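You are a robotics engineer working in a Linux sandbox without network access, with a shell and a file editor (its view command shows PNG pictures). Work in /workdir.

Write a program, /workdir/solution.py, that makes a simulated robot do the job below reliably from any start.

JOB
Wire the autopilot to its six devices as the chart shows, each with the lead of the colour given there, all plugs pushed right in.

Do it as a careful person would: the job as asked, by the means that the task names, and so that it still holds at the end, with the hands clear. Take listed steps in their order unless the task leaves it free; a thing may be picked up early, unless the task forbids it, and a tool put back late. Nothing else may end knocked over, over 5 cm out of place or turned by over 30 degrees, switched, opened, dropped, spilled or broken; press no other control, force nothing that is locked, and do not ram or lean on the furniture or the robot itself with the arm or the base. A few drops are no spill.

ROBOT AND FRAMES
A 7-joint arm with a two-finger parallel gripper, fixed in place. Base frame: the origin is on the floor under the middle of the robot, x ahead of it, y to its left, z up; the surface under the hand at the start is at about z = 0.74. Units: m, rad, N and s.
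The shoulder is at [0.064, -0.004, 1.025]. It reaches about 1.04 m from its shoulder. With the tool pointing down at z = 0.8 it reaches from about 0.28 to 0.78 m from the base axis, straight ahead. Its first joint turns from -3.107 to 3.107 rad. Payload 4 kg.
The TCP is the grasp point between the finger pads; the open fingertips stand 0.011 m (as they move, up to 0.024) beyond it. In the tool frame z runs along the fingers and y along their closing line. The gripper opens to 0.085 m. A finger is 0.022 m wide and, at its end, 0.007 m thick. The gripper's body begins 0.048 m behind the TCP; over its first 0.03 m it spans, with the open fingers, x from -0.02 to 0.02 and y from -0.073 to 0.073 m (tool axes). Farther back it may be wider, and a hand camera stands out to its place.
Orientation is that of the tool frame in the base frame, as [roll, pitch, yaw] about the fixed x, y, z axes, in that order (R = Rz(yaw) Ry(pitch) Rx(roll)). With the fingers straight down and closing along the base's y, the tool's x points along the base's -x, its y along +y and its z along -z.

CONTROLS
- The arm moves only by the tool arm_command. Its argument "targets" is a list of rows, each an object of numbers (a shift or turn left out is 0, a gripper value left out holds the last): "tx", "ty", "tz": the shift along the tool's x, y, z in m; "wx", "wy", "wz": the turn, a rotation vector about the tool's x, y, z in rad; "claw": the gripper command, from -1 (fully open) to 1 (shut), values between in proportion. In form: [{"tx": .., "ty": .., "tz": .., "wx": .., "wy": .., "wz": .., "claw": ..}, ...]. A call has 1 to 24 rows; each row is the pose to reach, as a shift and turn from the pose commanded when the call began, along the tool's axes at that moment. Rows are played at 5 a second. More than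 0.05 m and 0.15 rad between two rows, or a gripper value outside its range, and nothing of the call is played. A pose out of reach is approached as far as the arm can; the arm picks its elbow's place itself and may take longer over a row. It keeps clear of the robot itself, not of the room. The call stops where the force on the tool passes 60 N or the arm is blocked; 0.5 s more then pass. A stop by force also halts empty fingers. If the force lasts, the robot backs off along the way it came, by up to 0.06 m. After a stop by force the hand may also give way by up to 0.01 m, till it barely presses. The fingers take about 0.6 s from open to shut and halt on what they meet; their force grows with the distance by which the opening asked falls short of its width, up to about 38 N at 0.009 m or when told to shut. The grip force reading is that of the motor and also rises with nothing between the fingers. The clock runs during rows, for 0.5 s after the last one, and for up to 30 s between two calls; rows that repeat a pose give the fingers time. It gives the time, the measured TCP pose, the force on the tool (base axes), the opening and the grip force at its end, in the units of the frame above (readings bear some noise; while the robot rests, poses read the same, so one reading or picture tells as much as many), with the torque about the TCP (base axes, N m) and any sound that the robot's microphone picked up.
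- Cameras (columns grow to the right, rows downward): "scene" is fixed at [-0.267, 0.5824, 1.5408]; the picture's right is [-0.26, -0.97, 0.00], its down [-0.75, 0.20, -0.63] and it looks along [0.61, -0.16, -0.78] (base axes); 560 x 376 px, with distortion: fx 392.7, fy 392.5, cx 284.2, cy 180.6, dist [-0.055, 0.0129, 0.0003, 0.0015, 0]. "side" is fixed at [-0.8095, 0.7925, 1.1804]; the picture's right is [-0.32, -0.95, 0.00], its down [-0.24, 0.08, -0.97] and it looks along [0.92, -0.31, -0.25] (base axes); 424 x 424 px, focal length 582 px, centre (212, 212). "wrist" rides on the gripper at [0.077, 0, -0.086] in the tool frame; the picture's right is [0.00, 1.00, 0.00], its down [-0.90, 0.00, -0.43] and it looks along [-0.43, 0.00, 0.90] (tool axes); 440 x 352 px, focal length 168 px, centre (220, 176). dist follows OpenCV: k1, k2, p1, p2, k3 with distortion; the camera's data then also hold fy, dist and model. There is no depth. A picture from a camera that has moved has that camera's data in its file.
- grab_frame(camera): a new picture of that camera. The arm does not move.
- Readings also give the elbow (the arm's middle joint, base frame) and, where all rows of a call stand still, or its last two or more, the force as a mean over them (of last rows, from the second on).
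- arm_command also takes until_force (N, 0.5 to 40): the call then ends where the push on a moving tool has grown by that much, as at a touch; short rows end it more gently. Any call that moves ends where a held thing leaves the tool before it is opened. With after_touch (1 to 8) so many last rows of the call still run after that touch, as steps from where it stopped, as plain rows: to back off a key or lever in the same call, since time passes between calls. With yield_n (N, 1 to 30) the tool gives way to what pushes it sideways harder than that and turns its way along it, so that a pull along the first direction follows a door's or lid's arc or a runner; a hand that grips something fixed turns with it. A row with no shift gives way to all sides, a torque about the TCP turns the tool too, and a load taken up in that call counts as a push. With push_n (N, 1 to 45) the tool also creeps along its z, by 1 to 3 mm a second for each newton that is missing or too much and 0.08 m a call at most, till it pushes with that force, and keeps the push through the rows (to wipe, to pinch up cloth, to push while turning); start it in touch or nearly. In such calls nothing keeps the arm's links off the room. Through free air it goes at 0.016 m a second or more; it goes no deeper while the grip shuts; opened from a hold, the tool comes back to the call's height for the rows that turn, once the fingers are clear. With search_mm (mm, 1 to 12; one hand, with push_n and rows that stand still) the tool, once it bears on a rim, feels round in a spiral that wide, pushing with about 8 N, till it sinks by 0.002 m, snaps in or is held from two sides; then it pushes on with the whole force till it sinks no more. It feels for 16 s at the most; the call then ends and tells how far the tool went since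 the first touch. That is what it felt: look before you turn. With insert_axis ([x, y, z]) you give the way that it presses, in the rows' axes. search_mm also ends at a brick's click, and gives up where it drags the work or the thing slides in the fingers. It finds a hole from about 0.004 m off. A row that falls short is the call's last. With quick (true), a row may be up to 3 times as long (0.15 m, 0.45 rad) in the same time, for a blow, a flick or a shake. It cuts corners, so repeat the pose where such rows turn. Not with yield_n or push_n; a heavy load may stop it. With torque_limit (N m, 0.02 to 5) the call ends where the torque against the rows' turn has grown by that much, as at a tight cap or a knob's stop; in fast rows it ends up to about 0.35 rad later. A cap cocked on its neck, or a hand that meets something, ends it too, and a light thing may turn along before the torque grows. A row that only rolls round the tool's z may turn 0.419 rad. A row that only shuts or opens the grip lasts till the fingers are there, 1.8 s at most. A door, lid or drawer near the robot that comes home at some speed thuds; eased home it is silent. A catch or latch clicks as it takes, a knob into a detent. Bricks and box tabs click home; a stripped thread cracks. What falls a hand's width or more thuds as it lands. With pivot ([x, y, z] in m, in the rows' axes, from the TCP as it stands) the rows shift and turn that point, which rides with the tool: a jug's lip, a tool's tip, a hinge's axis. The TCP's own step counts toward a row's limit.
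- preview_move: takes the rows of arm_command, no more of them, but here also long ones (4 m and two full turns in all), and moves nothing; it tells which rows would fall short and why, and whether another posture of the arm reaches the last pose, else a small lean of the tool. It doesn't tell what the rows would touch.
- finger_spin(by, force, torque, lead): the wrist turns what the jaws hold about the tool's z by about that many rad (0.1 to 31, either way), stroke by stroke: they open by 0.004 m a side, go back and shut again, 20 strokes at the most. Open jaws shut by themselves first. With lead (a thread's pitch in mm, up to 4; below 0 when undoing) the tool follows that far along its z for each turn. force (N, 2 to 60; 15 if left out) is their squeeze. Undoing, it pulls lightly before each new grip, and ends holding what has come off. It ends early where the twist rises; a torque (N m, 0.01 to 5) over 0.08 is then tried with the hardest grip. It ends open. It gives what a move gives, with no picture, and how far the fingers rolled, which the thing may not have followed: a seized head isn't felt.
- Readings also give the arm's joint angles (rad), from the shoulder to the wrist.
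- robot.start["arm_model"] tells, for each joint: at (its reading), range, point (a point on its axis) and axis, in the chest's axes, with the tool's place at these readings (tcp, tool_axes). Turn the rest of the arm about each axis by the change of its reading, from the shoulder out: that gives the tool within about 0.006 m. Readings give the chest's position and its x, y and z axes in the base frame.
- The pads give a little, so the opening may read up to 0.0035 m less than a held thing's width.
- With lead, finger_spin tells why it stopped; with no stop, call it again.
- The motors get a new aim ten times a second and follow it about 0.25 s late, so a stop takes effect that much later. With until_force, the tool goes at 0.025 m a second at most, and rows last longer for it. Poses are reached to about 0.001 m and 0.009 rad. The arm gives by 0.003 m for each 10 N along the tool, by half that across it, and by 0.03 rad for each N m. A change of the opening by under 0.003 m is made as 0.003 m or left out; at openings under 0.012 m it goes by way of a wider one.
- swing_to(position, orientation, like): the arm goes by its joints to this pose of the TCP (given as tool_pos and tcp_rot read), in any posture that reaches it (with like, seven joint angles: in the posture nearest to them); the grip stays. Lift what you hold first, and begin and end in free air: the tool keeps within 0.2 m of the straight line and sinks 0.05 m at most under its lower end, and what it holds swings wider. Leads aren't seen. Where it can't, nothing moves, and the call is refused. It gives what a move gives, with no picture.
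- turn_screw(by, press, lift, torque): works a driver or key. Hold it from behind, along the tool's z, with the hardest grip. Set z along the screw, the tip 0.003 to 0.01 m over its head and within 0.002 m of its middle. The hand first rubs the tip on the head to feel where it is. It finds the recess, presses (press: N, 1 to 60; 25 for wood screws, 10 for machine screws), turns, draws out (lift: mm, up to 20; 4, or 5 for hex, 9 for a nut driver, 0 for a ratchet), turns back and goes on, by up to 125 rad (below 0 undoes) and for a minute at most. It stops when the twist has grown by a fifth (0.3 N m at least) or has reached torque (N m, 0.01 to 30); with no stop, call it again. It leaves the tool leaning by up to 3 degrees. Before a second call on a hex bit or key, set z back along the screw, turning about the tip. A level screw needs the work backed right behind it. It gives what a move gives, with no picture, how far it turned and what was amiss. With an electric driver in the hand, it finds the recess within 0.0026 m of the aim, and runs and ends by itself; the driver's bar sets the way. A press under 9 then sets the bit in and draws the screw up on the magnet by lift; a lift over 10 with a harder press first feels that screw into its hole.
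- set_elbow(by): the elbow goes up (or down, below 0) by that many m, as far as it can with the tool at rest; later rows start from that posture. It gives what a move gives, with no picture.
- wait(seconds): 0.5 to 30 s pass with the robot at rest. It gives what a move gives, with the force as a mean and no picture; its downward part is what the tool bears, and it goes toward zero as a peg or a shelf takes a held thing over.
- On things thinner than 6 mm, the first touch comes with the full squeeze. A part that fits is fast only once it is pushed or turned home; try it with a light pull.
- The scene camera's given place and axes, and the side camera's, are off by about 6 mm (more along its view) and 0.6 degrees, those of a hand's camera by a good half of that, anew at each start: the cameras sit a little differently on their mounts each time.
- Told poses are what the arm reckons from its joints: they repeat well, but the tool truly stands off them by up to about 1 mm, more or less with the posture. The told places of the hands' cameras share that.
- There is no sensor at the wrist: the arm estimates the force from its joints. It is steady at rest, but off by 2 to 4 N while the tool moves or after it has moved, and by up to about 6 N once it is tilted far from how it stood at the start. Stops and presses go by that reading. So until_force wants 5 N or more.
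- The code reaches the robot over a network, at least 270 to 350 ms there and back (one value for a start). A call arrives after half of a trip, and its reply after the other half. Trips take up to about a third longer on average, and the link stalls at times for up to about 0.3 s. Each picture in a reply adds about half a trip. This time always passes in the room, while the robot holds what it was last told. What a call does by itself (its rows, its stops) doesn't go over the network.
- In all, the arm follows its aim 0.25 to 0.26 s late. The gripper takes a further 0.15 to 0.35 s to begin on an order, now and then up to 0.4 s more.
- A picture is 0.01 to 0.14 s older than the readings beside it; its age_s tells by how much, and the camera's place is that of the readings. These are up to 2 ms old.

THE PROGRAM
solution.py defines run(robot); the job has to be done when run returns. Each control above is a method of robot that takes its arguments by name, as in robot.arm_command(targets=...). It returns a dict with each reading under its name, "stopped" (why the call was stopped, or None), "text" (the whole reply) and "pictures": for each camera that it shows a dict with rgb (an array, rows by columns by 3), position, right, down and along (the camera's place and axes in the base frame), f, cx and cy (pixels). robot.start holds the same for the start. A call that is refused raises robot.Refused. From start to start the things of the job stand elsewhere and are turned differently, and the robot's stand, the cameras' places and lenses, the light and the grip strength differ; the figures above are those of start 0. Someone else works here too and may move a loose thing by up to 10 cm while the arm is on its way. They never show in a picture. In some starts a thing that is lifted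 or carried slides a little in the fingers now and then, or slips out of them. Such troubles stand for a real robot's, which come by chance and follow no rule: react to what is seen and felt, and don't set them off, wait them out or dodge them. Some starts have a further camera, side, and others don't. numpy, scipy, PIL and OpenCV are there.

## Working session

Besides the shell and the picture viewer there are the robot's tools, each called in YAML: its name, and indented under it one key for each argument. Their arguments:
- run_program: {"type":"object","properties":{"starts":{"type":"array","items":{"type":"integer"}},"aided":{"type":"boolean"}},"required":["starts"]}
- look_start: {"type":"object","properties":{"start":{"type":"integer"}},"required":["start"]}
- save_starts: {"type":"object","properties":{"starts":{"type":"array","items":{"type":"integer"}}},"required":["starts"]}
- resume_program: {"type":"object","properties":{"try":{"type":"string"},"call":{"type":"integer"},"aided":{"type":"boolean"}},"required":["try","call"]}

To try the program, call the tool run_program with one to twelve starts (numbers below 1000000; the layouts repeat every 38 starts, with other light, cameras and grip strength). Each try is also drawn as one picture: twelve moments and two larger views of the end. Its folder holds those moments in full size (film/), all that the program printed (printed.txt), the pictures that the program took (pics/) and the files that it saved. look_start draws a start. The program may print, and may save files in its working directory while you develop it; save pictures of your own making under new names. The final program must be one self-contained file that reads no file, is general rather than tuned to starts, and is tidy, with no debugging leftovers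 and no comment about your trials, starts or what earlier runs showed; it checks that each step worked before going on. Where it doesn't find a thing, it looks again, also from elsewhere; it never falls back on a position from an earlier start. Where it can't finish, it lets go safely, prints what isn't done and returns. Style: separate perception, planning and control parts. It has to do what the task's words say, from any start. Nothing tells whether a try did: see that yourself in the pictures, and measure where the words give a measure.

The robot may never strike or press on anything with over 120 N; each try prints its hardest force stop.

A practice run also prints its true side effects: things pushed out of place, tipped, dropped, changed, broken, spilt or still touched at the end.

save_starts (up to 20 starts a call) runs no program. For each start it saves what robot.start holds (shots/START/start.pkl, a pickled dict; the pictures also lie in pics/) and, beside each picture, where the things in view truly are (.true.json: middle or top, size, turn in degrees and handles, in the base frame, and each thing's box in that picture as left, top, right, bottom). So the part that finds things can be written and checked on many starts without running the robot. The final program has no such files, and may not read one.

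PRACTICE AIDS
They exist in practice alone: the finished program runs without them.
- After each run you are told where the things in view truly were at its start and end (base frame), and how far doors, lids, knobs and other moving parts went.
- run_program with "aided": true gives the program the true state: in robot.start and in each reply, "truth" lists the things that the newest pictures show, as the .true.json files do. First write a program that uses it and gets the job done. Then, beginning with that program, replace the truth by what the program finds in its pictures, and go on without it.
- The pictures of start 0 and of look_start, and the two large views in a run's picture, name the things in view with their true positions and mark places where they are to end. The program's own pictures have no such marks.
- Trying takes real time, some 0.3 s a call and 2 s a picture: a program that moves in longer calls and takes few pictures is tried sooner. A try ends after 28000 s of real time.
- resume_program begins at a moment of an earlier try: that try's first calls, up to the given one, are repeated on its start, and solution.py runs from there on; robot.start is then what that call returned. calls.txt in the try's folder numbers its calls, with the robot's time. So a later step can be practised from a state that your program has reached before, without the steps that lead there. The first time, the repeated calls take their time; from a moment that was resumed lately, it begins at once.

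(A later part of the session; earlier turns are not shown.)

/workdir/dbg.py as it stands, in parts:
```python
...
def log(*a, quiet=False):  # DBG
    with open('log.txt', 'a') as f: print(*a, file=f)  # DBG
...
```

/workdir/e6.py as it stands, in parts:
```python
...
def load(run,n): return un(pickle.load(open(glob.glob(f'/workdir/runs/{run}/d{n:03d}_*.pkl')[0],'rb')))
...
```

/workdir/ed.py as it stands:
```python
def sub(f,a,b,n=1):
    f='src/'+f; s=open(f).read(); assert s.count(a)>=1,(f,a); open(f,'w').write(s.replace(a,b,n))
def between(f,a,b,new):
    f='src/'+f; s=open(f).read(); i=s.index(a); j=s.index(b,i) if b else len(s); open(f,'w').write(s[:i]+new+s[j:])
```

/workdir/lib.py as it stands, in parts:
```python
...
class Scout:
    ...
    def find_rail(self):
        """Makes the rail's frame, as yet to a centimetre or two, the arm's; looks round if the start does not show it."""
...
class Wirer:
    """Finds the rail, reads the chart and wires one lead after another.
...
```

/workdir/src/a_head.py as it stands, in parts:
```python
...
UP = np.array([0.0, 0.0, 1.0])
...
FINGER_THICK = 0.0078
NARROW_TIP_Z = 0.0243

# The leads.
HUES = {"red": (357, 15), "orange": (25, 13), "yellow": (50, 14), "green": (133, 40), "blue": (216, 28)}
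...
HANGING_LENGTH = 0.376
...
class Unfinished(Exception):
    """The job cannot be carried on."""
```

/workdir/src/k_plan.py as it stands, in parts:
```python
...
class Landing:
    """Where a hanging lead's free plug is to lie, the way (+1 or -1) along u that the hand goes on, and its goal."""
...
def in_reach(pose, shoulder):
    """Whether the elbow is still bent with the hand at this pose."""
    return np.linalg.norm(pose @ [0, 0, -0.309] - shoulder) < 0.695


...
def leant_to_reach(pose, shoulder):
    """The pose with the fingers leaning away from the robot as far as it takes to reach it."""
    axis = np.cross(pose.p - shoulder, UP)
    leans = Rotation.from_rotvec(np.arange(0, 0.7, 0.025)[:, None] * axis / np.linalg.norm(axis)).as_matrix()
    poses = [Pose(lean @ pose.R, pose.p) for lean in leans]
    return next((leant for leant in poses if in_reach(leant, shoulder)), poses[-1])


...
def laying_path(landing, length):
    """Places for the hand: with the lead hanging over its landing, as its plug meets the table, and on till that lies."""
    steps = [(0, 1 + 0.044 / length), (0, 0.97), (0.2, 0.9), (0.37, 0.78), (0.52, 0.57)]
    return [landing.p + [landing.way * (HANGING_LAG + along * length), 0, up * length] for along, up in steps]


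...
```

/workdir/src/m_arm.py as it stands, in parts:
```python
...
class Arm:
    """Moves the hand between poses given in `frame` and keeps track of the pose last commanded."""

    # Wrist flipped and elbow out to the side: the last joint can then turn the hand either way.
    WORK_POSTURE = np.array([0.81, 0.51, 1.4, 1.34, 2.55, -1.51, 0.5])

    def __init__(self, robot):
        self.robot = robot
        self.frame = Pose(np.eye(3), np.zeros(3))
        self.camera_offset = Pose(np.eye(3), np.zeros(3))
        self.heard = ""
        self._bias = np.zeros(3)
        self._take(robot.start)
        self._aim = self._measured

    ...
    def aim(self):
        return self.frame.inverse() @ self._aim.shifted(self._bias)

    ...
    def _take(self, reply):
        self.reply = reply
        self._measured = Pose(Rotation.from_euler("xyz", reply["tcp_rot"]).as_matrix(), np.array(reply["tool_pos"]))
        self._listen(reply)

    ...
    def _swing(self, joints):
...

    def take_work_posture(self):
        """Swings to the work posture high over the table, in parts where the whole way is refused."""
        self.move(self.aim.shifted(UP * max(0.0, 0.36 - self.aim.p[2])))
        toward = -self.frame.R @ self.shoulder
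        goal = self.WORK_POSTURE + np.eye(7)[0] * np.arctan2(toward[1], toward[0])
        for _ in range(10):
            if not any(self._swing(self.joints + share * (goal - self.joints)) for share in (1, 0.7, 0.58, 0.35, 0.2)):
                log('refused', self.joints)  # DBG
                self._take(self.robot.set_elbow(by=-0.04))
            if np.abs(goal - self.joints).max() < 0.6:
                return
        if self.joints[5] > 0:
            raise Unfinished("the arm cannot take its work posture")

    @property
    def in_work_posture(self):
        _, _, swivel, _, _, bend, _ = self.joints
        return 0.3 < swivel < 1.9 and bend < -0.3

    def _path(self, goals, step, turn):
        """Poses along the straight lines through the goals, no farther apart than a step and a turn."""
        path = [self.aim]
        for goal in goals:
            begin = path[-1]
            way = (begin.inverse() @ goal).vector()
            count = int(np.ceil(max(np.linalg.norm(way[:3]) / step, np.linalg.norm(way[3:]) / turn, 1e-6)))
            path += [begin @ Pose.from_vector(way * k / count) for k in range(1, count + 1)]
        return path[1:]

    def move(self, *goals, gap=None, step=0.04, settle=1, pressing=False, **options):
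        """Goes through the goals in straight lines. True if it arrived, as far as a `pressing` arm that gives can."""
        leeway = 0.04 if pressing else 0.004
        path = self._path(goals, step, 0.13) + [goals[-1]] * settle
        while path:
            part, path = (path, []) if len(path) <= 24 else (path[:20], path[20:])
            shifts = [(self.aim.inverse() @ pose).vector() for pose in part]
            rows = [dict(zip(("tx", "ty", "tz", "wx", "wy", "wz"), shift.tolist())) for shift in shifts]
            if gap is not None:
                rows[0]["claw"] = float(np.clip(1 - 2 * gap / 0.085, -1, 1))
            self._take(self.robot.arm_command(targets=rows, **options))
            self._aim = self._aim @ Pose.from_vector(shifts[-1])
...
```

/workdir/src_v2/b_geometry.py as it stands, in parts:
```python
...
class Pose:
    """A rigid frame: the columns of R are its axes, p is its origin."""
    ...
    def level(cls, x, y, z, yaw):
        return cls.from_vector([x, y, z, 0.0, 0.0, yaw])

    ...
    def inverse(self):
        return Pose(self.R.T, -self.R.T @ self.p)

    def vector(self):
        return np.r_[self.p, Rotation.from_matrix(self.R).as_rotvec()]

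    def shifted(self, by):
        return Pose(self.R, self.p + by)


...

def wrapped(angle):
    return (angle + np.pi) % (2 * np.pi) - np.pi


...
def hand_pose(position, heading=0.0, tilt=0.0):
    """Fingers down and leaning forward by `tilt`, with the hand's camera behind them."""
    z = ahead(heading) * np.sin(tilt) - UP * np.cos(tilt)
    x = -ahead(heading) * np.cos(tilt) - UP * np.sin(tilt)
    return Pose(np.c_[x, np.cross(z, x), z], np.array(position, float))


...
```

```bash
cd /workdir; python3 - <<'E'
import pickle,numpy as np
np.set_printoptions(precision=2,suppress=True,linewidth=170)
for s in range(38):
    st=pickle.load(open(f'shots/{s}/start.pkl','rb'))
    print(s,np.array(st['joint angles']),np.array(st['tool_pos']))
E
cat x3.py; grep -h "swung\|refused\|posture\|chart \[\|over \[" runs/019_start31/log.txt | cut -c1-150
```

```text
0 [ 0.74  0.42  0.01  1.26 -0.01  1.46  2.41] [0.42 0.33 1.06]
1 [ 1.49  0.24 -0.    1.36  0.    1.54  1.65] [0.09 0.41 1.12]
2 [ 0.93  0.27 -0.04  1.41  0.01  1.46  2.17] [0.3  0.35 1.09]
3 [ 1.02  0.26  0.14  1.37 -0.04  1.52  2.25] [0.31 0.34 1.11]
4 [ 1.42  0.33 -0.    1.4   0.    1.41  1.72] [0.13 0.44 1.06]
5 [ 0.22  0.22  0.62  1.36 -0.13  1.59 -2.75] [ 0.45 -0.1   1.13]
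6 [ 0.52  0.47 -0.2   1.28  0.09  1.4   2.43] [0.46 0.3  1.04]
7 [ 0.1   0.39  0.72  1.4  -0.25  1.45 -2.53] [ 0.48 -0.17  1.06]
8 [ 1.17  0.29 -0.04  1.39  0.01  1.46  1.94] [0.22 0.4  1.08]
9 [ 1.58  0.14 -0.02  1.48  0.    1.52  1.54] [0.05 0.37 1.12]
10 [ 1.08  0.3  -0.01  1.52  0.    1.32  2.05] [0.26 0.38 1.04]
11 [ 0.91  0.05 -0.01  1.56  0.    1.53  2.22] [0.26 0.27 1.12]
12 [ 0.48  0.28 -0.27  1.45  0.07  1.42  2.39] [0.39 0.26 1.07]
13 [ 0.83  0.32  0.01  1.43 -0.01  1.4   2.33] [0.36 0.32 1.06]
14 [ 0.58  0.45 -0.13  1.22  0.06  1.47  2.44] [0.45 0.3  1.06]
15 [ 0.39  0.46 -0.3   1.24  0.14  1.46  2.46] [0.47 0.27 1.06]
16 [ 0.26  0.24 -0.35  1.37  0.08  1.54  2.55] [0.41 0.2  1.12]
17 [-1.57  0.15  0.02  1.6  -0.    1.39 -1.55] [ 0.06 -0.37  1.07]
18 [-0.8   0.23  0.01  1.59 -0.    1.32 -2.33] [ 0.34 -0.29  1.05]
19 [ 1.48  0.22 -0.42  1.61  0.09  1.33  1.23] [-0.04  0.37  1.05]
20 [ 1.34  0.34  0.01  1.35 -0.    1.45  1.81] [0.17 0.44 1.07]
21 [ 1.64  0.16 -0.02  1.56  0.    1.42  1.48] [0.03 0.37 1.08]
22 [ 2.31 -0.66  1.42  1.61  0.65  1.64  2.26] [0.43 0.07 1.08]
23 [ 1.5   0.2  -0.39  1.51  0.07  1.44  1.25] [-0.03  0.38  1.09]
24 [ 0.75  0.55  1.64  1.4  -0.56  1.76 -2.35] [ 0.45 -0.07  1.13]
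25 [ 1.01  0.07 -0.02  1.5   0.    1.57  2.11] [0.23 0.29 1.14]
26 [ 0.75  0.26 -0.08  1.47  0.02  1.41  2.31] [0.35 0.3  1.07]
27 [ 0.58  0.46 -0.13  1.27  0.06  1.41  2.43] [0.45 0.31 1.04]
28 [ 1.2   0.32 -0.04  1.51  0.01  1.31  1.91] [0.21 0.41 1.03]
29 [ 1.13  0.31 -0.01  1.52  0.    1.31  2.  ] [0.24 0.39 1.04]
30 [ 1.12  0.08 -0.    1.51  0.    1.56  2.02] [0.21 0.31 1.13]
31 [ 0.91  0.27 -0.01  1.41  0.    1.46  2.23] [0.32 0.34 1.09]
32 [ 0.87  0.05 -0.01  1.54  0.    1.55  2.26] [0.27 0.26 1.13]
33 [ 1.61  0.14 -0.02  1.48  0.    1.52  1.51] [0.04 0.37 1.12]
34 [ 0.92  0.27 -0.01  1.5   0.    1.38  2.21] [0.31 0.34 1.06]
35 [-0.43  0.47  0.43  1.28 -0.19  1.44 -2.29] [ 0.44 -0.31  1.05]
36 [ 0.31  0.22  0.63  1.36 -0.13  1.61 -2.84] [ 0.46 -0.07  1.13]
37 [ 1.    0.29 -0.05  1.51  0.01  1.34  2.09] [0.27 0.37 1.05]
exec_dbg = None
def tr(w, colour, tag):
    arm = w.arm
    r = arm.robot.grab_frame(camera='scene')
    out = []
    for t in r.get('truth') or []:
        if t['name'] == colour + ' plug':
            p = arm.frame.inverse() @ np.array(t['centre'])
            out.append(f"{np.round(p*1e3)} T{t['tilt']} y{np.degrees(wrapped(np.radians(t['yaw']) - arm.frame.vector()[5])):.0f}")
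    log(f"   {tag} t={arm.reply['t']:.1f} hand", arm.pose.p * 1e3, 'q', arm.joints, 'F', arm.force, out)

def run(robot):
    w = Wirer(robot)
    arm, h, sc = w.arm, w.handler, w.scout
    sc.find_rail(); arm.take_work_posture(); sc.measure_rail()
    S = {s.name: s for s in DEVICES + PORTS}
    w.wiring = dict(blue=[S['GPS'], S['port A']], yellow=[S['RECEIVER'], S['port C']], white=[S['BUZZER'], S['port D']],
                    green=[S['port B'], S['RADIO']], orange=[S['port F'], S['AIRSPEED']], red=[S['port E'], S['POWER']])
    # colour, direction of travel (+1 right), hand heading sign (1: along the travel), twin spot
    for colour, d, along, T in (('blue', 1, 1, (-0.27, -0.2)), ('red', -1, 1, (0.22, -0.2)), ('green', -1, -1, (0.2, -0.22)), ('yellow', -1, 1, (0.02, -0.22))):
        w.take_stock()
        sockets = w.wiring[colour][::-1] if d > 0 else w.wiring[colour]
        log('==', colour)
        for plug in w.loose[colour]:
            site, grasp, firm = w.plan_grasp(sc.inspect(plug), sockets[0])
            held = h.pick(site.plug, grasp) if firm else None
            if held is not None: break
        if held is None: continue
        heading = -d * np.pi / 2 * along
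        def at(u, v, z, hd=heading): return Pose.level(u, v, z, hd) @ held.inverse()
        p = site.plug.p
        h.lift(site, 0.06)
        ok = arm.move(at(p[0], -0.15, 0.2, heading / 2), step=0.03, until_force=12); tr(w, colour, f'mid {ok}')
        u0 = T[0] + d * along * 0.04
        ok = arm.move(at(p[0], -0.18, 0.42), step=0.03); tr(w, colour, f'top {ok}')
        ok = arm.move(at(u0, T[1], 0.42), step=0.02); 
        for k in range(5): tr(w, colour, f'over {ok}')
        for a in (0.0, 0.25, 0.5, 0.8, 1.1):
            R = 0.365 - 0.06 * np.sin(a)
            ok = arm.move(at(u0 + d * R * np.sin(a) * 0.85, T[1], max(R * np.cos(a), 0.1)), step=0.02); tr(w, colour, f'lay {a} {ok}')
        ok = arm.move(at(sockets[0].u, -0.1, 0.1, 0)); tr(w, colour, f'pre {ok}')
        if h.carry(held, sockets[0]) and h.insert(held, sockets[0]):
            w.seated[sockets[0]] = colour
        else:
            h.lay_down(held, Pose.level(sockets[0].u, -0.1, PLUG_HEIGHT / 2, 0)); continue
        for k in range(3):
            w.take_stock(); tr(w, colour, 'twin')
            if colour not in w.loose or not w.loose[colour]: break
            log('==', colour, 'twin')
            w.connect(w.loose[colour][0], sockets[1])
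    w.withdraw()
swung [ 1.07  0.51  1.4   1.34  2.55 -1.51  0.5 ] [ 1.06  0.5   1.37  1.34  2.57 -1.5   0.48]
chart [ 0.86  0.79  1.31  1.09  2.32 -1.24  0.12]
swung [ 1.07  0.51  1.4   1.34  2.55 -1.51  0.5 ] [ 1.06  0.49  1.36  1.33  2.58 -1.5   0.48]
  over [ 1.36  0.65  1.95  1.3   2.58 -1.97 -1.17]
  over [ 1.24  0.21  0.72  1.23  2.92 -1.69  1.01]
  over [ 1.49  0.12  1.11  1.35  2.94 -1.7   1.16]
  over [ 1.24  0.21  1.08  1.28  2.92 -1.76  1.37]
  over [ 1.41  0.65  1.84  1.21  2.55 -2.   -1.36]
  over [ 1.22  0.09  1.52  1.97  3.01 -1.17  1.92]
  over [ 2.   -0.14  2.33  1.34  3.05 -1.77  1.9 ]
posture [ 3.01 -0.28  2.86  2.09  3.06 -0.61  0.56]
swung [ 1.09  0.51  1.4   1.34  2.55 -1.51  0.5 ] [ 1.08  0.5   1.38  1.34  2.56 -1.5   0.49]
  over [ 0.45  0.27  1.2   1.26  2.81 -1.84  2.24]
  over [ 2.05  0.09  1.85  1.59  3.02 -1.57  1.4 ]
  over [ 1.31  0.61  1.16  0.84  2.73 -2.05 -1.97]
  over [ 1.29  0.14  0.84  1.31  3.   -1.72  1.11]
```

```bash
cd /workdir; cat ed.py; cp -r src src_v3; python3 - <<'E'
from ed import *
f='src/m_arm.py'
sub(f,'''    # Wrist flipped and elbow out to the side: the last joint can then turn the hand either way.
    WORK_POSTURE = np.array([0.81, 0.51, 1.4, 1.34, 2.55, -1.51, 0.5])
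''','''    # Wrist flipped and elbow out to the left: the last joint can then turn the hand either way.
    WORK_POSTURE = np.array([0.81, 0.51, 1.4, 1.34, 2.55, -1.51, 0.5])
    WORK_SWIVEL = 0.75
''')
sub(f,'''        self.heard = ""
        self._bias''','''        self.heard = ""
        self._side = 0
        self._bias''')
between(f,'''    def take_work_posture(self):''','''    def _path(self''','''    def take_work_posture(self):
        """Swings to the work posture high over the table, in parts where the whole way is refused.

        The elbow goes out to the right, away from the mast on the stand, unless the rail is on that side.
        """
        self.move(self.aim.shifted(UP * max(0.0, 0.36 - self.aim.p[2])))
        x, y, _ = -self.frame.R @ self.shoulder
        bearing = np.arctan2(y, x)
        side = 1 if bearing < -0.5 else -1
        goal = self.WORK_POSTURE * np.resize([side, 1], 7) + np.eye(7)[0] * bearing
        for _ in range(10):
            if not any(self._swing(self.joints + share * (goal - self.joints)) for share in (1, 0.7, 0.58, 0.35, 0.2)):
                log('refused', self.joints)  # DBG
                self._take(self.robot.set_elbow(by=-0.04))
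            if np.abs(goal - self.joints).max() < 0.6:
                self._side = side
                return
        raise Unfinished("the arm cannot take its work posture")

    @property
    def in_work_posture(self):
        _, lean, twist, _, roll, bend, _ = self.joints
        return lean > 0 and twist * self._side > 0 and roll * self._side > 0 and bend < -0.3

    def _elbow_swivel(self):
        """How far the elbow is turned from the top of its circle to its side, and half that circle's height."""
        wrist, elbow = self.pose @ [0, 0, -WRIST_TO_TCP], self.frame.inverse() @ self.reply["elbow"]
        left = unit(np.cross(UP, wrist - self.shoulder))
        up = unit(np.cross(wrist - self.shoulder, left))
        aside, above = np.array([left * self._side, up]) @ (elbow - self.shoulder)
        return np.arctan2(aside, above), np.hypot(aside, above) * up[2]

    def mind_elbow(self, leeway=0.25):
        """Brings the elbow back to its place in the work posture, from which the arm lets it stray."""
        swivel, rise = self._elbow_swivel()
        if self._side and swivel > 0 and abs(swivel - self.WORK_SWIVEL) > leeway:
            before = self.pose  # DBG
            self._take(self.robot.set_elbow(by=float(rise * (np.cos(self.WORK_SWIVEL) - np.cos(swivel)))))
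            log('  elbow', round(swivel, 2), round(self._elbow_swivel()[0], 2), (before.inverse() @ self.pose).vector() * 1e3, self.joints)  # DBG

''')
sub('src/b_geometry.py','''def wrapped(angle):''','''def unit(vector):
    return vector / np.linalg.norm(vector)


def wrapped(angle):''')
sub('src/a_head.py','''NARROW_TIP_Z = 0.0243
''','''NARROW_TIP_Z = 0.0243
WRIST_TO_TCP = 0.309
''')
sub('src/k_plan.py','pose @ [0, 0, -0.309]','pose @ [0, 0, -WRIST_TO_TCP]')
E
cat > x4.py <<'E'

def run(robot):
    w = Wirer(robot)
    arm, h, sc = w.arm, w.handler, w.scout
    sc.find_rail(); log('start', arm.joints); arm.take_work_posture()
    def st(tag): log(f'{tag:8s} t={arm.reply["t"]:.0f}', arm.pose.p * 1e3, 'sw', round(arm._elbow_swivel()[0], 2), arm.joints)
    def go(tag, *poses):
        for pose in arm._path(poses, 0.12, 0.5):
            ok = arm.move(pose)
            st(tag + ('' if ok else ' FAIL'))
            arm.mind_elbow()
    st('work')
    go('chart', hand_pose([0, 0.03, 0.41], 0, 0.5), hand_pose([0, -0.12, 0.41], 0, 0.5))
    for (u, v, hd), (lu, lv, way) in [((-0.27, -0.08, 0.0), (-0.28, -0.2, 1)), ((0.26, -0.08, 0.3), (0.28, -0.2, -1)), ((0, -0.2, 1.7), (0.05, -0.22, -1)), ((-0.1, -0.2, -1.7), (-0.02, -0.22, 1))]:
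        start = hand_pose([u, v, 0.07], hd, 0.15)
        go('start', start.shifted(UP * 0.1), start)
        landing = Landing(np.array([lu, lv, 0]), way, None)
        leg = Pose.level(u, v, 0.0065 + 0.045, hd)
        laying = [Pose.level(*place, -landing.way * np.pi / 2) @ leg.inverse() @ start for place in laying_path(landing, HANGING_LENGTH)]
        top = hand_pose([start.p[0], min(start.p[1], -0.15), HANGING_LENGTH + 0.06], 0, 0.1)
        rise, top, over, *laying = (leant_to_reach(pose, arm.shoulder) for pose in (start.shifted(UP * 0.16), top, *laying))
        go('up', rise, top); go('over', over); go('lay', *laying)
    go('end', hand_pose([0, -0.15, 0.3], 0, 0.1))
E
./mk.sh x4.py
```

```text
def sub(f,a,b,n=1):
    f='src/'+f; s=open(f).read(); assert s.count(a)>=1,(f,a); open(f,'w').write(s.replace(a,b,n))
def between(f,a,b,new):
    f='src/'+f; s=open(f).read(); i=s.index(a); j=s.index(b,i) if b else len(s); open(f,'w').write(s[:i]+new+s[j:])Traceback (most recent call last):
  File "<stdin>", line 3, in <module>
  File "/workdir/ed.py", line 2, in sub
    f='src/'+f; s=open(f).read(); assert s.count(a)>=1,(f,a); open(f,'w').write(s.replace(a,b,n))
                  ~~~~^^^
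FileNotFoundError: [Errno 2] No such file or directory: 'src/src/m_arm.py'
```

run_program:
  starts: [9,22,5,36,29,24]

```text
start 9: the program crashed; ended at 0 s after 0 calls; force stops 0; side effects: none; picture: runs/020_start9/film.png
truly, at the start (base frame, m): blue lead middle [0.152, 0.52, 0.743]; blue plug middle [0.233, 0.606, 0.746], turned -38.0 degrees; blue plug middle [0.194, 0.624, 0.746], turned -32.0 degrees; yellow lead middle [0.303, 0.327, 0.742]; yellow plug middle [0.382, 0.411, 0.746], turned -33.0 degrees; yellow plug middle [0.346, 0.433, 0.746], turned -33.0 degrees; white lead middle [0.012, 0.658, 0.741]; white plug middle [0.128, 0.659, 0.746], turned -79.0 degrees; white plug middle [0.12, 0.7, 0.746], turned -79.0 degrees; green lead middle [0.475, 0.171, 0.742]; green plug middle [0.538, 0.268, 0.746], turned -44.0 degrees; green plug middle [0.568, 0.239, 0.746], turned -44.0 degrees; orange lead middle [0.182, 0.493, 0.743]; orange plug middle [0.277, 0.557, 0.746], turned -64.0 degrees; orange plug middle [0.295, 0.521, 0.746], turned -68.0 degrees; red lead middle [0.32, 0.216, 0.742]
truly, at the end (base frame, m): blue lead middle [0.152, 0.52, 0.743]; blue plug middle [0.233, 0.606, 0.746], turned -38.0 degrees; blue plug middle [0.194, 0.624, 0.746], turned -32.0 degrees; yellow lead middle [0.303, 0.327, 0.742]; yellow plug middle [0.382, 0.411, 0.746], turned -33.0 degrees; yellow plug middle [0.346, 0.433, 0.746], turned -33.0 degrees; white lead middle [0.012, 0.658, 0.741]; white plug middle [0.128, 0.659, 0.746], turned -79.0 degrees; white plug middle [0.12, 0.7, 0.746], turned -79.0 degrees; green lead middle [0.475, 0.171, 0.742]; green plug middle [0.538, 0.268, 0.746], turned -44.0 degrees;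 green plug middle [0.568, 0.239, 0.746], turned -44.0 degrees; orange lead middle [0.182, 0.493, 0.743]; orange plug middle [0.277, 0.557, 0.746], turned -64.0 degrees; orange plug middle [0.295, 0.521, 0.746], turned -68.0 degrees; red lead middle [0.32, 0.216, 0.742]
Traceback (most recent call last):
  File "solution.py", line 1677, in run
    sc.find_rail(); log('start', arm.joints); arm.take_work_posture()
                    ^^^
NameError: name 'log' is not defined

start 22: the program crashed; ended at 0 s after 0 calls; force stops 0; side effects: none; picture: runs/020_start22/film.png
truly, at the start (base frame, m): blue lead middle [0.213, 0.505, 0.742]; blue plug middle [0.309, 0.568, 0.746], turned -46.0 degrees; blue plug middle [0.279, 0.599, 0.746], turned -46.0 degrees; yellow lead middle [0.367, 0.379, 0.742]; yellow plug middle [0.457, 0.452, 0.746], turned -38.0 degrees; yellow plug middle [0.424, 0.478, 0.746], turned -37.0 degrees; white lead middle [0.264, 0.624, 0.742]; white plug middle [0.363, 0.62, 0.746], turned -23.0 degrees; white plug middle [0.324, 0.636, 0.746], turned -23.0 degrees; green lead middle [0.589, 0.148, 0.742]; green plug middle [0.59, 0.263, 0.746], turned -11.0 degrees; green plug middle [0.631, 0.255, 0.746], turned -11.0 degrees; orange lead middle [0.394, 0.425, 0.743]; orange plug middle [0.45, 0.526, 0.746], turned -40.0 degrees; orange plug middle [0.483, 0.499, 0.746], turned -40.0 degrees; red lead middle [0.457, 0.353, 0.742]
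truly, at the end (base frame, m): blue lead middle [0.213, 0.505, 0.742]; blue plug middle [0.309, 0.568, 0.746], turned -46.0 degrees; blue plug middle [0.279, 0.599, 0.746], turned -46.0 degrees; yellow lead middle [0.367, 0.379, 0.742]; yellow plug middle [0.457, 0.452, 0.746], turned -38.0 degrees; yellow plug middle [0.424, 0.478, 0.746], turned -37.0 degrees; white lead middle [0.264, 0.624, 0.742]; white plug middle [0.363, 0.62, 0.746], turned -23.0 degrees; white plug middle [0.324, 0.636, 0.746], turned -23.0 degrees; green lead middle [0.589, 0.148, 0.742]; green plug middle [0.59, 0.263, 0.746], turned -11.0 degrees; green plug middle [0.631, 0.255, 0.746], turned -11.0 degrees; orange lead middle [0.394, 0.425, 0.743]; orange plug middle [0.45, 0.526, 0.746], turned -40.0 degrees; orange plug middle [0.483, 0.499, 0.746], turned -40.0 degrees; red lead middle [0.457, 0.353, 0.742]
Traceback (most recent call last):
  File "solution.py", line 1677, in run
    sc.find_rail(); log('start', arm.joints); arm.take_work_posture()
                    ^^^
NameError: name 'log' is not defined

start 5: the program crashed; ended at 0 s after 0 calls; force stops 0; side effects: none; picture: runs/020_start5/film.png
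truly, at the start (base frame, m): blue lead middle [0.375, 0.19, 0.742]; blue plug middle [0.468, 0.124, 0.746], turned -115.0 degrees; blue plug middle [0.486, 0.162, 0.746], turned -115.0 degrees; yellow lead middle [0.374, -0.038, 0.742]; yellow plug middle [0.481, -0.081, 0.746], turned -101.0 degrees; yellow plug middle [0.489, -0.039, 0.746], turned -101.0 degrees; white lead middle [0.382, 0.351, 0.742]; white plug middle [0.473, 0.28, 0.746], turned -117.0 degrees; white plug middle [0.492, 0.317, 0.746], turned -117.0 degrees; green lead middle [0.383, -0.324, 0.742]; green plug middle [0.483, -0.268, 0.746], turned -71.0 degrees; green plug middle [0.496, -0.308, 0.746], turned -71.0 degrees; orange lead middle [0.43, 0.062, 0.742]; orange plug middle [0.543, 0.082, 0.746], turned -90.0 degrees; orange plug middle [0.543, 0.04, 0.746], turned -90.0 degrees; red lead middle [0.367, -0.124, 0.742]
truly, at the end (base frame, m): blue lead middle [0.375, 0.19, 0.742]; blue plug middle [0.468, 0.124, 0.746], turned -115.0 degrees; blue plug middle [0.486, 0.162, 0.746], turned -115.0 degrees; yellow lead middle [0.374, -0.038, 0.742]; yellow plug middle [0.481, -0.081, 0.746], turned -101.0 degrees; yellow plug middle [0.489, -0.039, 0.746], turned -101.0 degrees; white lead middle [0.382, 0.351, 0.742]; white plug middle [0.473, 0.28, 0.746], turned -117.0 degrees; white plug middle [0.492, 0.317, 0.746], turned -117.0 degrees; green lead middle [0.383, -0.324, 0.742]; green plug middle [0.483, -0.268, 0.746], turned -71.0 degrees; green plug middle [0.496, -0.308, 0.746], turned -71.0 degrees; orange lead middle [0.43, 0.062, 0.742]; orange plug middle [0.543, 0.082, 0.746], turned -90.0 degrees; orange plug middle [0.543, 0.04, 0.746], turned -90.0 degrees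; red lead middle [0.367, -0.124, 0.742]
Traceback (most recent call last):
  File "solution.py", line 1677, in run
    sc.find_rail(); log('start', arm.joints); arm.take_work_posture()
                    ^^^
NameError: name 'log' is not defined

start 36: the program crashed; ended at 0 s after 0 calls; force stops 0; side effects: none; picture: runs/020_start36/film.png
truly, at the start (base frame, m): blue lead middle [0.361, -0.182, 0.742]; blue plug middle [0.403, -0.288, 0.746], turned -146.0 degrees; blue plug middle [0.439, -0.267, 0.746], turned -147.0 degrees; yellow lead middle [0.191, -0.415, 0.742]; yellow plug middle [0.269, -0.5, 0.746], turned -127.0 degrees; yellow plug middle [0.294, -0.467, 0.746], turned -127.0 degrees; white lead middle [0.33, -0.122, 0.744]; white plug middle [0.432, -0.179, 0.747], turned -112.0 degrees; white plug middle [0.444, -0.14, 0.746], turned -108.0 degrees; green lead middle [-0.01, -0.559, 0.742]; green plug middle [0.103, -0.579, 0.746], turned -111.0 degrees; green plug middle [0.088, -0.618, 0.746], turned -111.0 degrees; orange lead middle [0.246, -0.312, 0.742]; orange plug middle [0.351, -0.359, 0.746], turned -124.0 degrees; orange plug middle [0.327, -0.394, 0.746], turned -124.0 degrees; red lead middle [0.091, -0.498, 0.742]
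truly, at the end (base frame, m): blue lead middle [0.361, -0.182, 0.742]; blue plug middle [0.403, -0.288, 0.746], turned -146.0 degrees; blue plug middle [0.439, -0.267, 0.746], turned -147.0 degrees; yellow lead middle [0.191, -0.415, 0.742]; yellow plug middle [0.269, -0.5, 0.746], turned -127.0 degrees; yellow plug middle [0.294, -0.467, 0.746], turned -127.0 degrees; white lead middle [0.33, -0.122, 0.744]; white plug middle [0.432, -0.179, 0.747], turned -112.0 degrees; white plug middle [0.444, -0.14, 0.746], turned -108.0 degrees; green lead middle [-0.01, -0.559, 0.742]; green plug middle [0.103, -0.579, 0.746], turned -111.0 degrees; green plug middle [0.088, -0.618, 0.746], turned -111.0 degrees; orange lead middle [0.246, -0.312, 0.742]; orange plug middle [0.351, -0.359, 0.746], turned -124.0 degrees; orange plug middle [0.327, -0.394, 0.746], turned -124.0 degrees; red lead middle [0.091, -0.498, 0.742]
Traceback (most recent call last):
  File "solution.py", line 1677, in run
    sc.find_rail(); log('start', arm.joints); arm.take_work_posture()
                    ^^^
NameError: name 'log' is not defined

start 29: the program crashed; ended at 0 s after 0 calls; force stops 0; side effects: none; picture: runs/020_start29/film.png
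truly, at the start (base frame, m): blue lead middle [0.071, 0.51, 0.742]; blue plug middle [0.181, 0.543, 0.746], turned -63.0 degrees; blue plug middle [0.162, 0.58, 0.746], turned -63.0 degrees; yellow lead middle [0.31, 0.355, 0.747]; yellow plug middle [0.349, 0.456, 0.746], turned -19.0 degrees; yellow plug middle [0.309, 0.47, 0.746], turned -19.0 degrees; white lead middle [0.09, 0.584, 0.742]; white plug middle [0.189, 0.649, 0.746], turned -34.0 degrees; white plug middle [0.155, 0.672, 0.746], turned -34.0 degrees; green lead middle [0.399, 0.227, 0.742]; green plug middle [0.493, 0.293, 0.746], turned -66.0 degrees; green plug middle [0.51, 0.255, 0.746], turned -66.0 degrees; orange lead middle [0.184, 0.508, 0.742]; orange plug middle [0.229, 0.612, 0.746], turned -66.0 degrees; orange plug middle [0.246, 0.573, 0.746], turned -66.0 degrees; red lead middle [0.249, 0.314, 0.742]
truly, at the end (base frame, m): blue lead middle [0.071, 0.51, 0.742]; blue plug middle [0.181, 0.543, 0.746], turned -63.0 degrees; blue plug middle [0.162, 0.58, 0.746], turned -63.0 degrees; yellow lead middle [0.31, 0.355, 0.747]; yellow plug middle [0.349, 0.456, 0.746], turned -19.0 degrees; yellow plug middle [0.309, 0.47, 0.746], turned -19.0 degrees; white lead middle [0.09, 0.584, 0.742]; white plug middle [0.189, 0.649, 0.746], turned -34.0 degrees; white plug middle [0.155, 0.672, 0.746], turned -34.0 degrees; green lead middle [0.399, 0.227, 0.742]; green plug middle [0.493, 0.293, 0.746], turned -66.0 degrees; green plug middle [0.51, 0.255, 0.746], turned -66.0 degrees; orange lead middle [0.184, 0.508, 0.742]; orange plug middle [0.229, 0.612, 0.746], turned -66.0 degrees; orange plug middle [0.246, 0.573, 0.746], turned -66.0 degrees; red lead middle [0.249, 0.314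, 0.742]
Traceback (most recent call last):
  File "solution.py", line 1677, in run
    sc.find_rail(); log('start', arm.joints); arm.take_work_posture()
                    ^^^
NameError: name 'log' is not defined

start 24: the program crashed; ended at 0 s after 0 calls; force stops 0; side effects: none; picture: runs/020_start24/film.png
truly, at the start (base frame, m): blue lead middle [0.447, 0.395, 0.742]; blue plug middle [0.552, 0.364, 0.746], turned -88.0 degrees; blue plug middle [0.566, 0.405, 0.746], turned -97.0 degrees; yellow lead middle [0.433, 0.116, 0.744]; yellow plug middle [0.548, 0.087, 0.746], turned -96.0 degrees; yellow plug middle [0.543, 0.127, 0.746], turned -92.0 degrees; white lead middle [0.397, 0.407, 0.744]; white plug middle [0.51, 0.432, 0.747], turned -70.0 degrees; white plug middle [0.493, 0.471, 0.746], turned -69.0 degrees; green lead middle [0.439, -0.142, 0.742]; green plug middle [0.519, -0.06, 0.746], turned -55.0 degrees; green plug middle [0.543, -0.094, 0.746], turned -55.0 degrees; orange lead middle [0.458, 0.188, 0.744]; orange plug middle [0.543, 0.268, 0.746], turned -56.0 degrees; orange plug middle [0.563, 0.232, 0.746], turned -57.0 degrees; red lead middle [0.49, 0.027, 0.742]
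truly, at the end (base frame, m): blue lead middle [0.447, 0.395, 0.742]; blue plug middle [0.552, 0.364, 0.746], turned -88.0 degrees; blue plug middle [0.566, 0.405, 0.746], turned -97.0 degrees; yellow lead middle [0.433, 0.116, 0.744]; yellow plug middle [0.548, 0.087, 0.746], turned -96.0 degrees; yellow plug middle [0.543, 0.127, 0.746], turned -92.0 degrees; white lead middle [0.397, 0.407, 0.744]; white plug middle [0.51, 0.432, 0.747], turned -70.0 degrees; white plug middle [0.493, 0.471, 0.746], turned -69.0 degrees; green lead middle [0.439, -0.142, 0.742]; green plug middle [0.519, -0.06, 0.746], turned -55.0 degrees; green plug middle [0.543, -0.094, 0.746], turned -55.0 degrees; orange lead middle [0.458, 0.188, 0.744]; orange plug middle [0.543, 0.268, 0.746], turned -56.0 degrees; orange plug middle [0.563, 0.232, 0.746], turned -57.0 degrees; red lead middle [0.49, 0.027, 0.742]
Traceback (most recent call last):
  File "solution.py", line 1677, in run
    sc.find_rail(); log('start', arm.joints); arm.take_work_posture()
                    ^^^
NameError: name 'log' is not defined
```

```bash
cd /workdir; python3 - <<'E'
from ed import *
f='m_arm.py'
sub(f,'''    # Wrist flipped and elbow out to the side: the last joint can then turn the hand either way.
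    WORK_POSTURE = np.array([0.81, 0.51, 1.4, 1.34, 2.55, -1.51, 0.5])
''','''    # Wrist flipped and elbow out to the left: the last joint can then turn the hand either way.
    WORK_POSTURE = np.array([0.81, 0.51, 1.4, 1.34, 2.55, -1.51, 0.5])
    WORK_SWIVEL = 0.75
''')
sub(f,'''        self.heard = ""
        self._bias''','''        self.heard = ""
        self._side = 0
        self._bias''')
between(f,'''    def take_work_posture(self):''','''    def _path(self''','''    def take_work_posture(self):
        """Swings to the work posture high over the table, in parts where the whole way is refused.

        The elbow goes out to the right, away from the mast on the stand, unless the rail is on that side.
        """
        self.move(self.aim.shifted(UP * max(0.0, 0.36 - self.aim.p[2])))
        x, y, _ = -self.frame.R @ self.shoulder
        bearing = np.arctan2(y, x)
        side = 1 if bearing < -0.5 else -1
        goal = self.WORK_POSTURE * np.resize([side, 1], 7) + np.eye(7)[0] * bearing
        for _ in range(10):
            if not any(self._swing(self.joints + share * (goal - self.joints)) for share in (1, 0.7, 0.58, 0.35, 0.2)):
                log('refused', self.joints)  # DBG
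                self._take(self.robot.set_elbow(by=-0.04))
            if np.abs(goal - self.joints).max() < 0.6:
                self._side = side
                return
        raise Unfinished("the arm cannot take its work posture")

    @property
    def in_work_posture(self):
        _, lean, twist, _, roll, bend, _ = self.joints
        return lean > 0 and twist * self._side > 0 and roll * self._side > 0 and bend < -0.3

    def _elbow_swivel(self):
        """How far the elbow is turned from the top of its circle to its side, and half that circle's height."""
        wrist, elbow = self.pose @ [0, 0, -WRIST_TO_TCP], self.frame.inverse() @ self.reply["elbow"]
        left = unit(np.cross(UP, wrist - self.shoulder))
        up = unit(np.cross(wrist - self.shoulder, left))
        aside, above = np.array([left * self._side, up]) @ (elbow - self.shoulder)
        return np.arctan2(aside, above), np.hypot(aside, above) * up[2]

    def mind_elbow(self, leeway=0.25):
        """Brings the elbow back to its place in the work posture, from which the arm lets it stray."""
        swivel, rise = self._elbow_swivel()
        if self._side and swivel > 0 and abs(swivel - self.WORK_SWIVEL) > leeway:
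            before = self.pose  # DBG
            self._take(self.robot.set_elbow(by=float(rise * (np.cos(self.WORK_SWIVEL) - np.cos(swivel)))))
            log('  elbow', round(swivel, 2), round(self._elbow_swivel()[0], 2), (before.inverse() @ self.pose).vector() * 1e3, self.joints)  # DBG

''')
sub('b_geometry.py','''def wrapped(angle):''','''def unit(vector):
    return vector / np.linalg.norm(vector)


def wrapped(angle):''')
sub('a_head.py','''NARROW_TIP_Z = 0.0243
''','''NARROW_TIP_Z = 0.0243
WRIST_TO_TCP = 0.309
''')
sub('k_plan.py','pose @ [0, 0, -0.309]','pose @ [0, 0, -WRIST_TO_TCP]')
E
cat dbg.py x4.py > main.tmp; ./mk.sh main.tmp; python3 -m pyflakes solution.py 2>/dev/null | head; grep -c mind_elbow solution.py; grep -n "^def log" solution.py; python3 - <<'E'
import pickle,solution as S,numpy as np
st=pickle.load(open('/workdir/shots/9/start.pkl','rb'))
class R: start=st
a=S.Arm(R); a._side=1; print(a._elbow_swivel(), list(st))
E
```

```text
2
1706:def log(*a, quiet=False):  # DBG
(-0.010726398232059809, 0.16300122968578973) ['stopped', 'text', 't', 'tool_pos', 'tcp_rot', 'wrist_force', 'moment', 'finger_gap', 'grasp_force', 'joint angles', 'elbow', 'chest position', 'chest axes', 'pictures', 'arm_model']
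```

run_program:
  starts: [9,22,5,36]

```text
start 9: the program ran to its end; ended at 195 s after 124 calls; force stops 0; side effects: none; picture: runs/021_start9/film.png
truly, at the start (base frame, m): blue lead middle [0.152, 0.52, 0.743]; blue plug middle [0.233, 0.606, 0.746], turned -38.0 degrees; blue plug middle [0.194, 0.624, 0.746], turned -32.0 degrees; yellow lead middle [0.303, 0.327, 0.742]; yellow plug middle [0.382, 0.411, 0.746], turned -33.0 degrees; yellow plug middle [0.346, 0.433, 0.746], turned -33.0 degrees; white lead middle [0.012, 0.658, 0.741]; white plug middle [0.128, 0.659, 0.746], turned -79.0 degrees; white plug middle [0.12, 0.7, 0.746], turned -79.0 degrees; green lead middle [0.475, 0.171, 0.742]; green plug middle [0.538, 0.268, 0.746], turned -44.0 degrees; green plug middle [0.568, 0.239, 0.746], turned -44.0 degrees; orange lead middle [0.182, 0.493, 0.743]; orange plug middle [0.277, 0.557, 0.746], turned -64.0 degrees; orange plug middle [0.295, 0.521, 0.746], turned -68.0 degrees; red lead middle [0.32, 0.216, 0.742]
truly, at the end (base frame, m): blue lead middle [0.152, 0.52, 0.743]; blue plug middle [0.233, 0.606, 0.746], turned -38.0 degrees; blue plug middle [0.194, 0.624, 0.746], turned -32.0 degrees; yellow lead middle [0.303, 0.327, 0.742]; yellow plug middle [0.382, 0.411, 0.746], turned -33.0 degrees; yellow plug middle [0.346, 0.433, 0.746], turned -33.0 degrees; white lead middle [0.012, 0.658, 0.741]; white plug middle [0.128, 0.659, 0.746], turned -79.0 degrees; white plug middle [0.12, 0.7, 0.746], turned -79.0 degrees; green lead middle [0.475, 0.171, 0.742]; green plug middle [0.538, 0.268, 0.746], turned -44.0 degrees; green plug middle [0.568, 0.239, 0.746], turned -44.0 degrees; orange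 lead middle [0.182, 0.493, 0.743]; orange plug middle [0.277, 0.557, 0.746], turned -64.0 degrees; orange plug middle [0.295, 0.521, 0.746], turned -68.0 degrees; red lead middle [0.32, 0.216, 0.742]

start 22: the program ran to its end; ended at 194 s after 126 calls; force stops 0; side effects: none; picture: runs/021_start22/film.png
truly, at the start (base frame, m): blue lead middle [0.213, 0.505, 0.742]; blue plug middle [0.309, 0.568, 0.746], turned -46.0 degrees; blue plug middle [0.279, 0.599, 0.746], turned -46.0 degrees; yellow lead middle [0.367, 0.379, 0.742]; yellow plug middle [0.457, 0.452, 0.746], turned -38.0 degrees; yellow plug middle [0.424, 0.478, 0.746], turned -37.0 degrees; white lead middle [0.264, 0.624, 0.742]; white plug middle [0.363, 0.62, 0.746], turned -23.0 degrees; white plug middle [0.324, 0.636, 0.746], turned -23.0 degrees; green lead middle [0.589, 0.148, 0.742]; green plug middle [0.59, 0.263, 0.746], turned -11.0 degrees; green plug middle [0.631, 0.255, 0.746], turned -11.0 degrees; orange lead middle [0.394, 0.425, 0.743]; orange plug middle [0.45, 0.526, 0.746], turned -40.0 degrees; orange plug middle [0.483, 0.499, 0.746], turned -40.0 degrees; red lead middle [0.457, 0.353, 0.742]
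truly, at the end (base frame, m): blue lead middle [0.213, 0.505, 0.742]; blue plug middle [0.309, 0.568, 0.746], turned -46.0 degrees; blue plug middle [0.279, 0.599, 0.746], turned -46.0 degrees; yellow lead middle [0.367, 0.379, 0.742]; yellow plug middle [0.457, 0.452, 0.746], turned -38.0 degrees; yellow plug middle [0.424, 0.478, 0.746], turned -37.0 degrees; white lead middle [0.264, 0.624, 0.742]; white plug middle [0.363, 0.62, 0.746], turned -23.0 degrees; white plug middle [0.324, 0.636, 0.746], turned -23.0 degrees; green lead middle [0.589, 0.148, 0.742]; green plug middle [0.59, 0.263, 0.746], turned -11.0 degrees; green plug middle [0.631, 0.255, 0.746], turned -11.0 degrees; orange lead middle [0.394, 0.425, 0.743]; orange plug middle [0.45, 0.526, 0.746], turned -40.0 degrees; orange plug middle [0.483, 0.499, 0.746], turned -40.0 degrees; red lead middle [0.457, 0.353, 0.742]

start 5: the program ran to its end; ended at 200 s after 126 calls; force stops 0; side effects: none; picture: runs/021_start5/film.png
truly, at the start (base frame, m): blue lead middle [0.375, 0.19, 0.742]; blue plug middle [0.468, 0.124, 0.746], turned -115.0 degrees; blue plug middle [0.486, 0.162, 0.746], turned -115.0 degrees; yellow lead middle [0.374, -0.038, 0.742]; yellow plug middle [0.481, -0.081, 0.746], turned -101.0 degrees; yellow plug middle [0.489, -0.039, 0.746], turned -101.0 degrees; white lead middle [0.382, 0.351, 0.742]; white plug middle [0.473, 0.28, 0.746], turned -117.0 degrees; white plug middle [0.492, 0.317, 0.746], turned -117.0 degrees; green lead middle [0.383, -0.324, 0.742]; green plug middle [0.483, -0.268, 0.746], turned -71.0 degrees; green plug middle [0.496, -0.308, 0.746], turned -71.0 degrees; orange lead middle [0.43, 0.062, 0.742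]; orange plug middle [0.543, 0.082, 0.746], turned -90.0 degrees; orange plug middle [0.543, 0.04, 0.746], turned -90.0 degrees; red lead middle [0.367, -0.124, 0.742]
truly, at the end (base frame, m): blue lead middle [0.375, 0.19, 0.742]; blue plug middle [0.468, 0.124, 0.746], turned -115.0 degrees; blue plug middle [0.486, 0.162, 0.746], turned -115.0 degrees; yellow lead middle [0.374, -0.038, 0.742]; yellow plug middle [0.481, -0.081, 0.746], turned -101.0 degrees; yellow plug middle [0.489, -0.039, 0.746], turned -101.0 degrees; white lead middle [0.382, 0.351, 0.742]; white plug middle [0.473, 0.28, 0.746], turned -117.0 degrees; white plug middle [0.492, 0.317, 0.746], turned -117.0 degrees; green lead middle [0.383, -0.324, 0.742]; green plug middle [0.483, -0.268, 0.746], turned -71.0 degrees; green plug middle [0.496, -0.308, 0.746], turned -71.0 degrees; orange lead middle [0.43, 0.062, 0.742]; orange plug middle [0.543, 0.082, 0.746], turned -90.0 degrees; orange plug middle [0.543, 0.04, 0.746], turned -90.0 degrees; red lead middle [0.367, -0.124, 0.742]

start 36: the program ran to its end; ended at 235 s after 164 calls; force stops 0; side effects: none; picture: runs/021_start36/film.png
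truly, at the start (base frame, m): blue lead middle [0.361, -0.182, 0.742]; blue plug middle [0.403, -0.288, 0.746], turned -146.0 degrees; blue plug middle [0.439, -0.267, 0.746], turned -147.0 degrees; yellow lead middle [0.191, -0.415, 0.742]; yellow plug middle [0.269, -0.5, 0.746], turned -127.0 degrees; yellow plug middle [0.294, -0.467, 0.746], turned -127.0 degrees; white lead middle [0.33, -0.122, 0.744]; white plug middle [0.432, -0.179, 0.747], turned -112.0 degrees; white plug middle [0.444, -0.14, 0.746], turned -108.0 degrees; green lead middle [-0.01, -0.559, 0.742]; green plug middle [0.103, -0.579, 0.746], turned -111.0 degrees; green plug middle [0.088, -0.618, 0.746], turned -111.0 degrees; orange lead middle [0.246, -0.312, 0.742]; orange plug middle [0.351, -0.359, 0.746], turned -124.0 degrees; orange plug middle [0.327, -0.394, 0.746], turned -124.0 degrees; red lead middle [0.091, -0.498, 0.742]
truly, at the end (base frame, m): blue lead middle [0.361, -0.182, 0.742]; blue plug middle [0.403, -0.288, 0.746], turned -146.0 degrees; blue plug middle [0.439, -0.267, 0.746], turned -147.0 degrees; yellow lead middle [0.191, -0.415, 0.742]; yellow plug middle [0.269, -0.5, 0.746], turned -127.0 degrees; yellow plug middle [0.294, -0.467, 0.746], turned -127.0 degrees; white lead middle [0.33, -0.122, 0.744]; white plug middle [0.432, -0.179, 0.747], turned -112.0 degrees; white plug middle [0.444, -0.14, 0.746], turned -108.0 degrees; green lead middle [-0.01, -0.559, 0.742]; green plug middle [0.103, -0.579, 0.746], turned -111.0 degrees; green plug middle [0.088, -0.618, 0.746], turned -111.0 degrees; orange lead middle [0.246, -0.312, 0.742]; orange plug middle [0.351, -0.359, 0.746], turned -124.0 degrees; orange plug middle [0.327, -0.394, 0.746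], turned -124.0 degrees; red lead middle [0.091, -0.498, 0.742]
```

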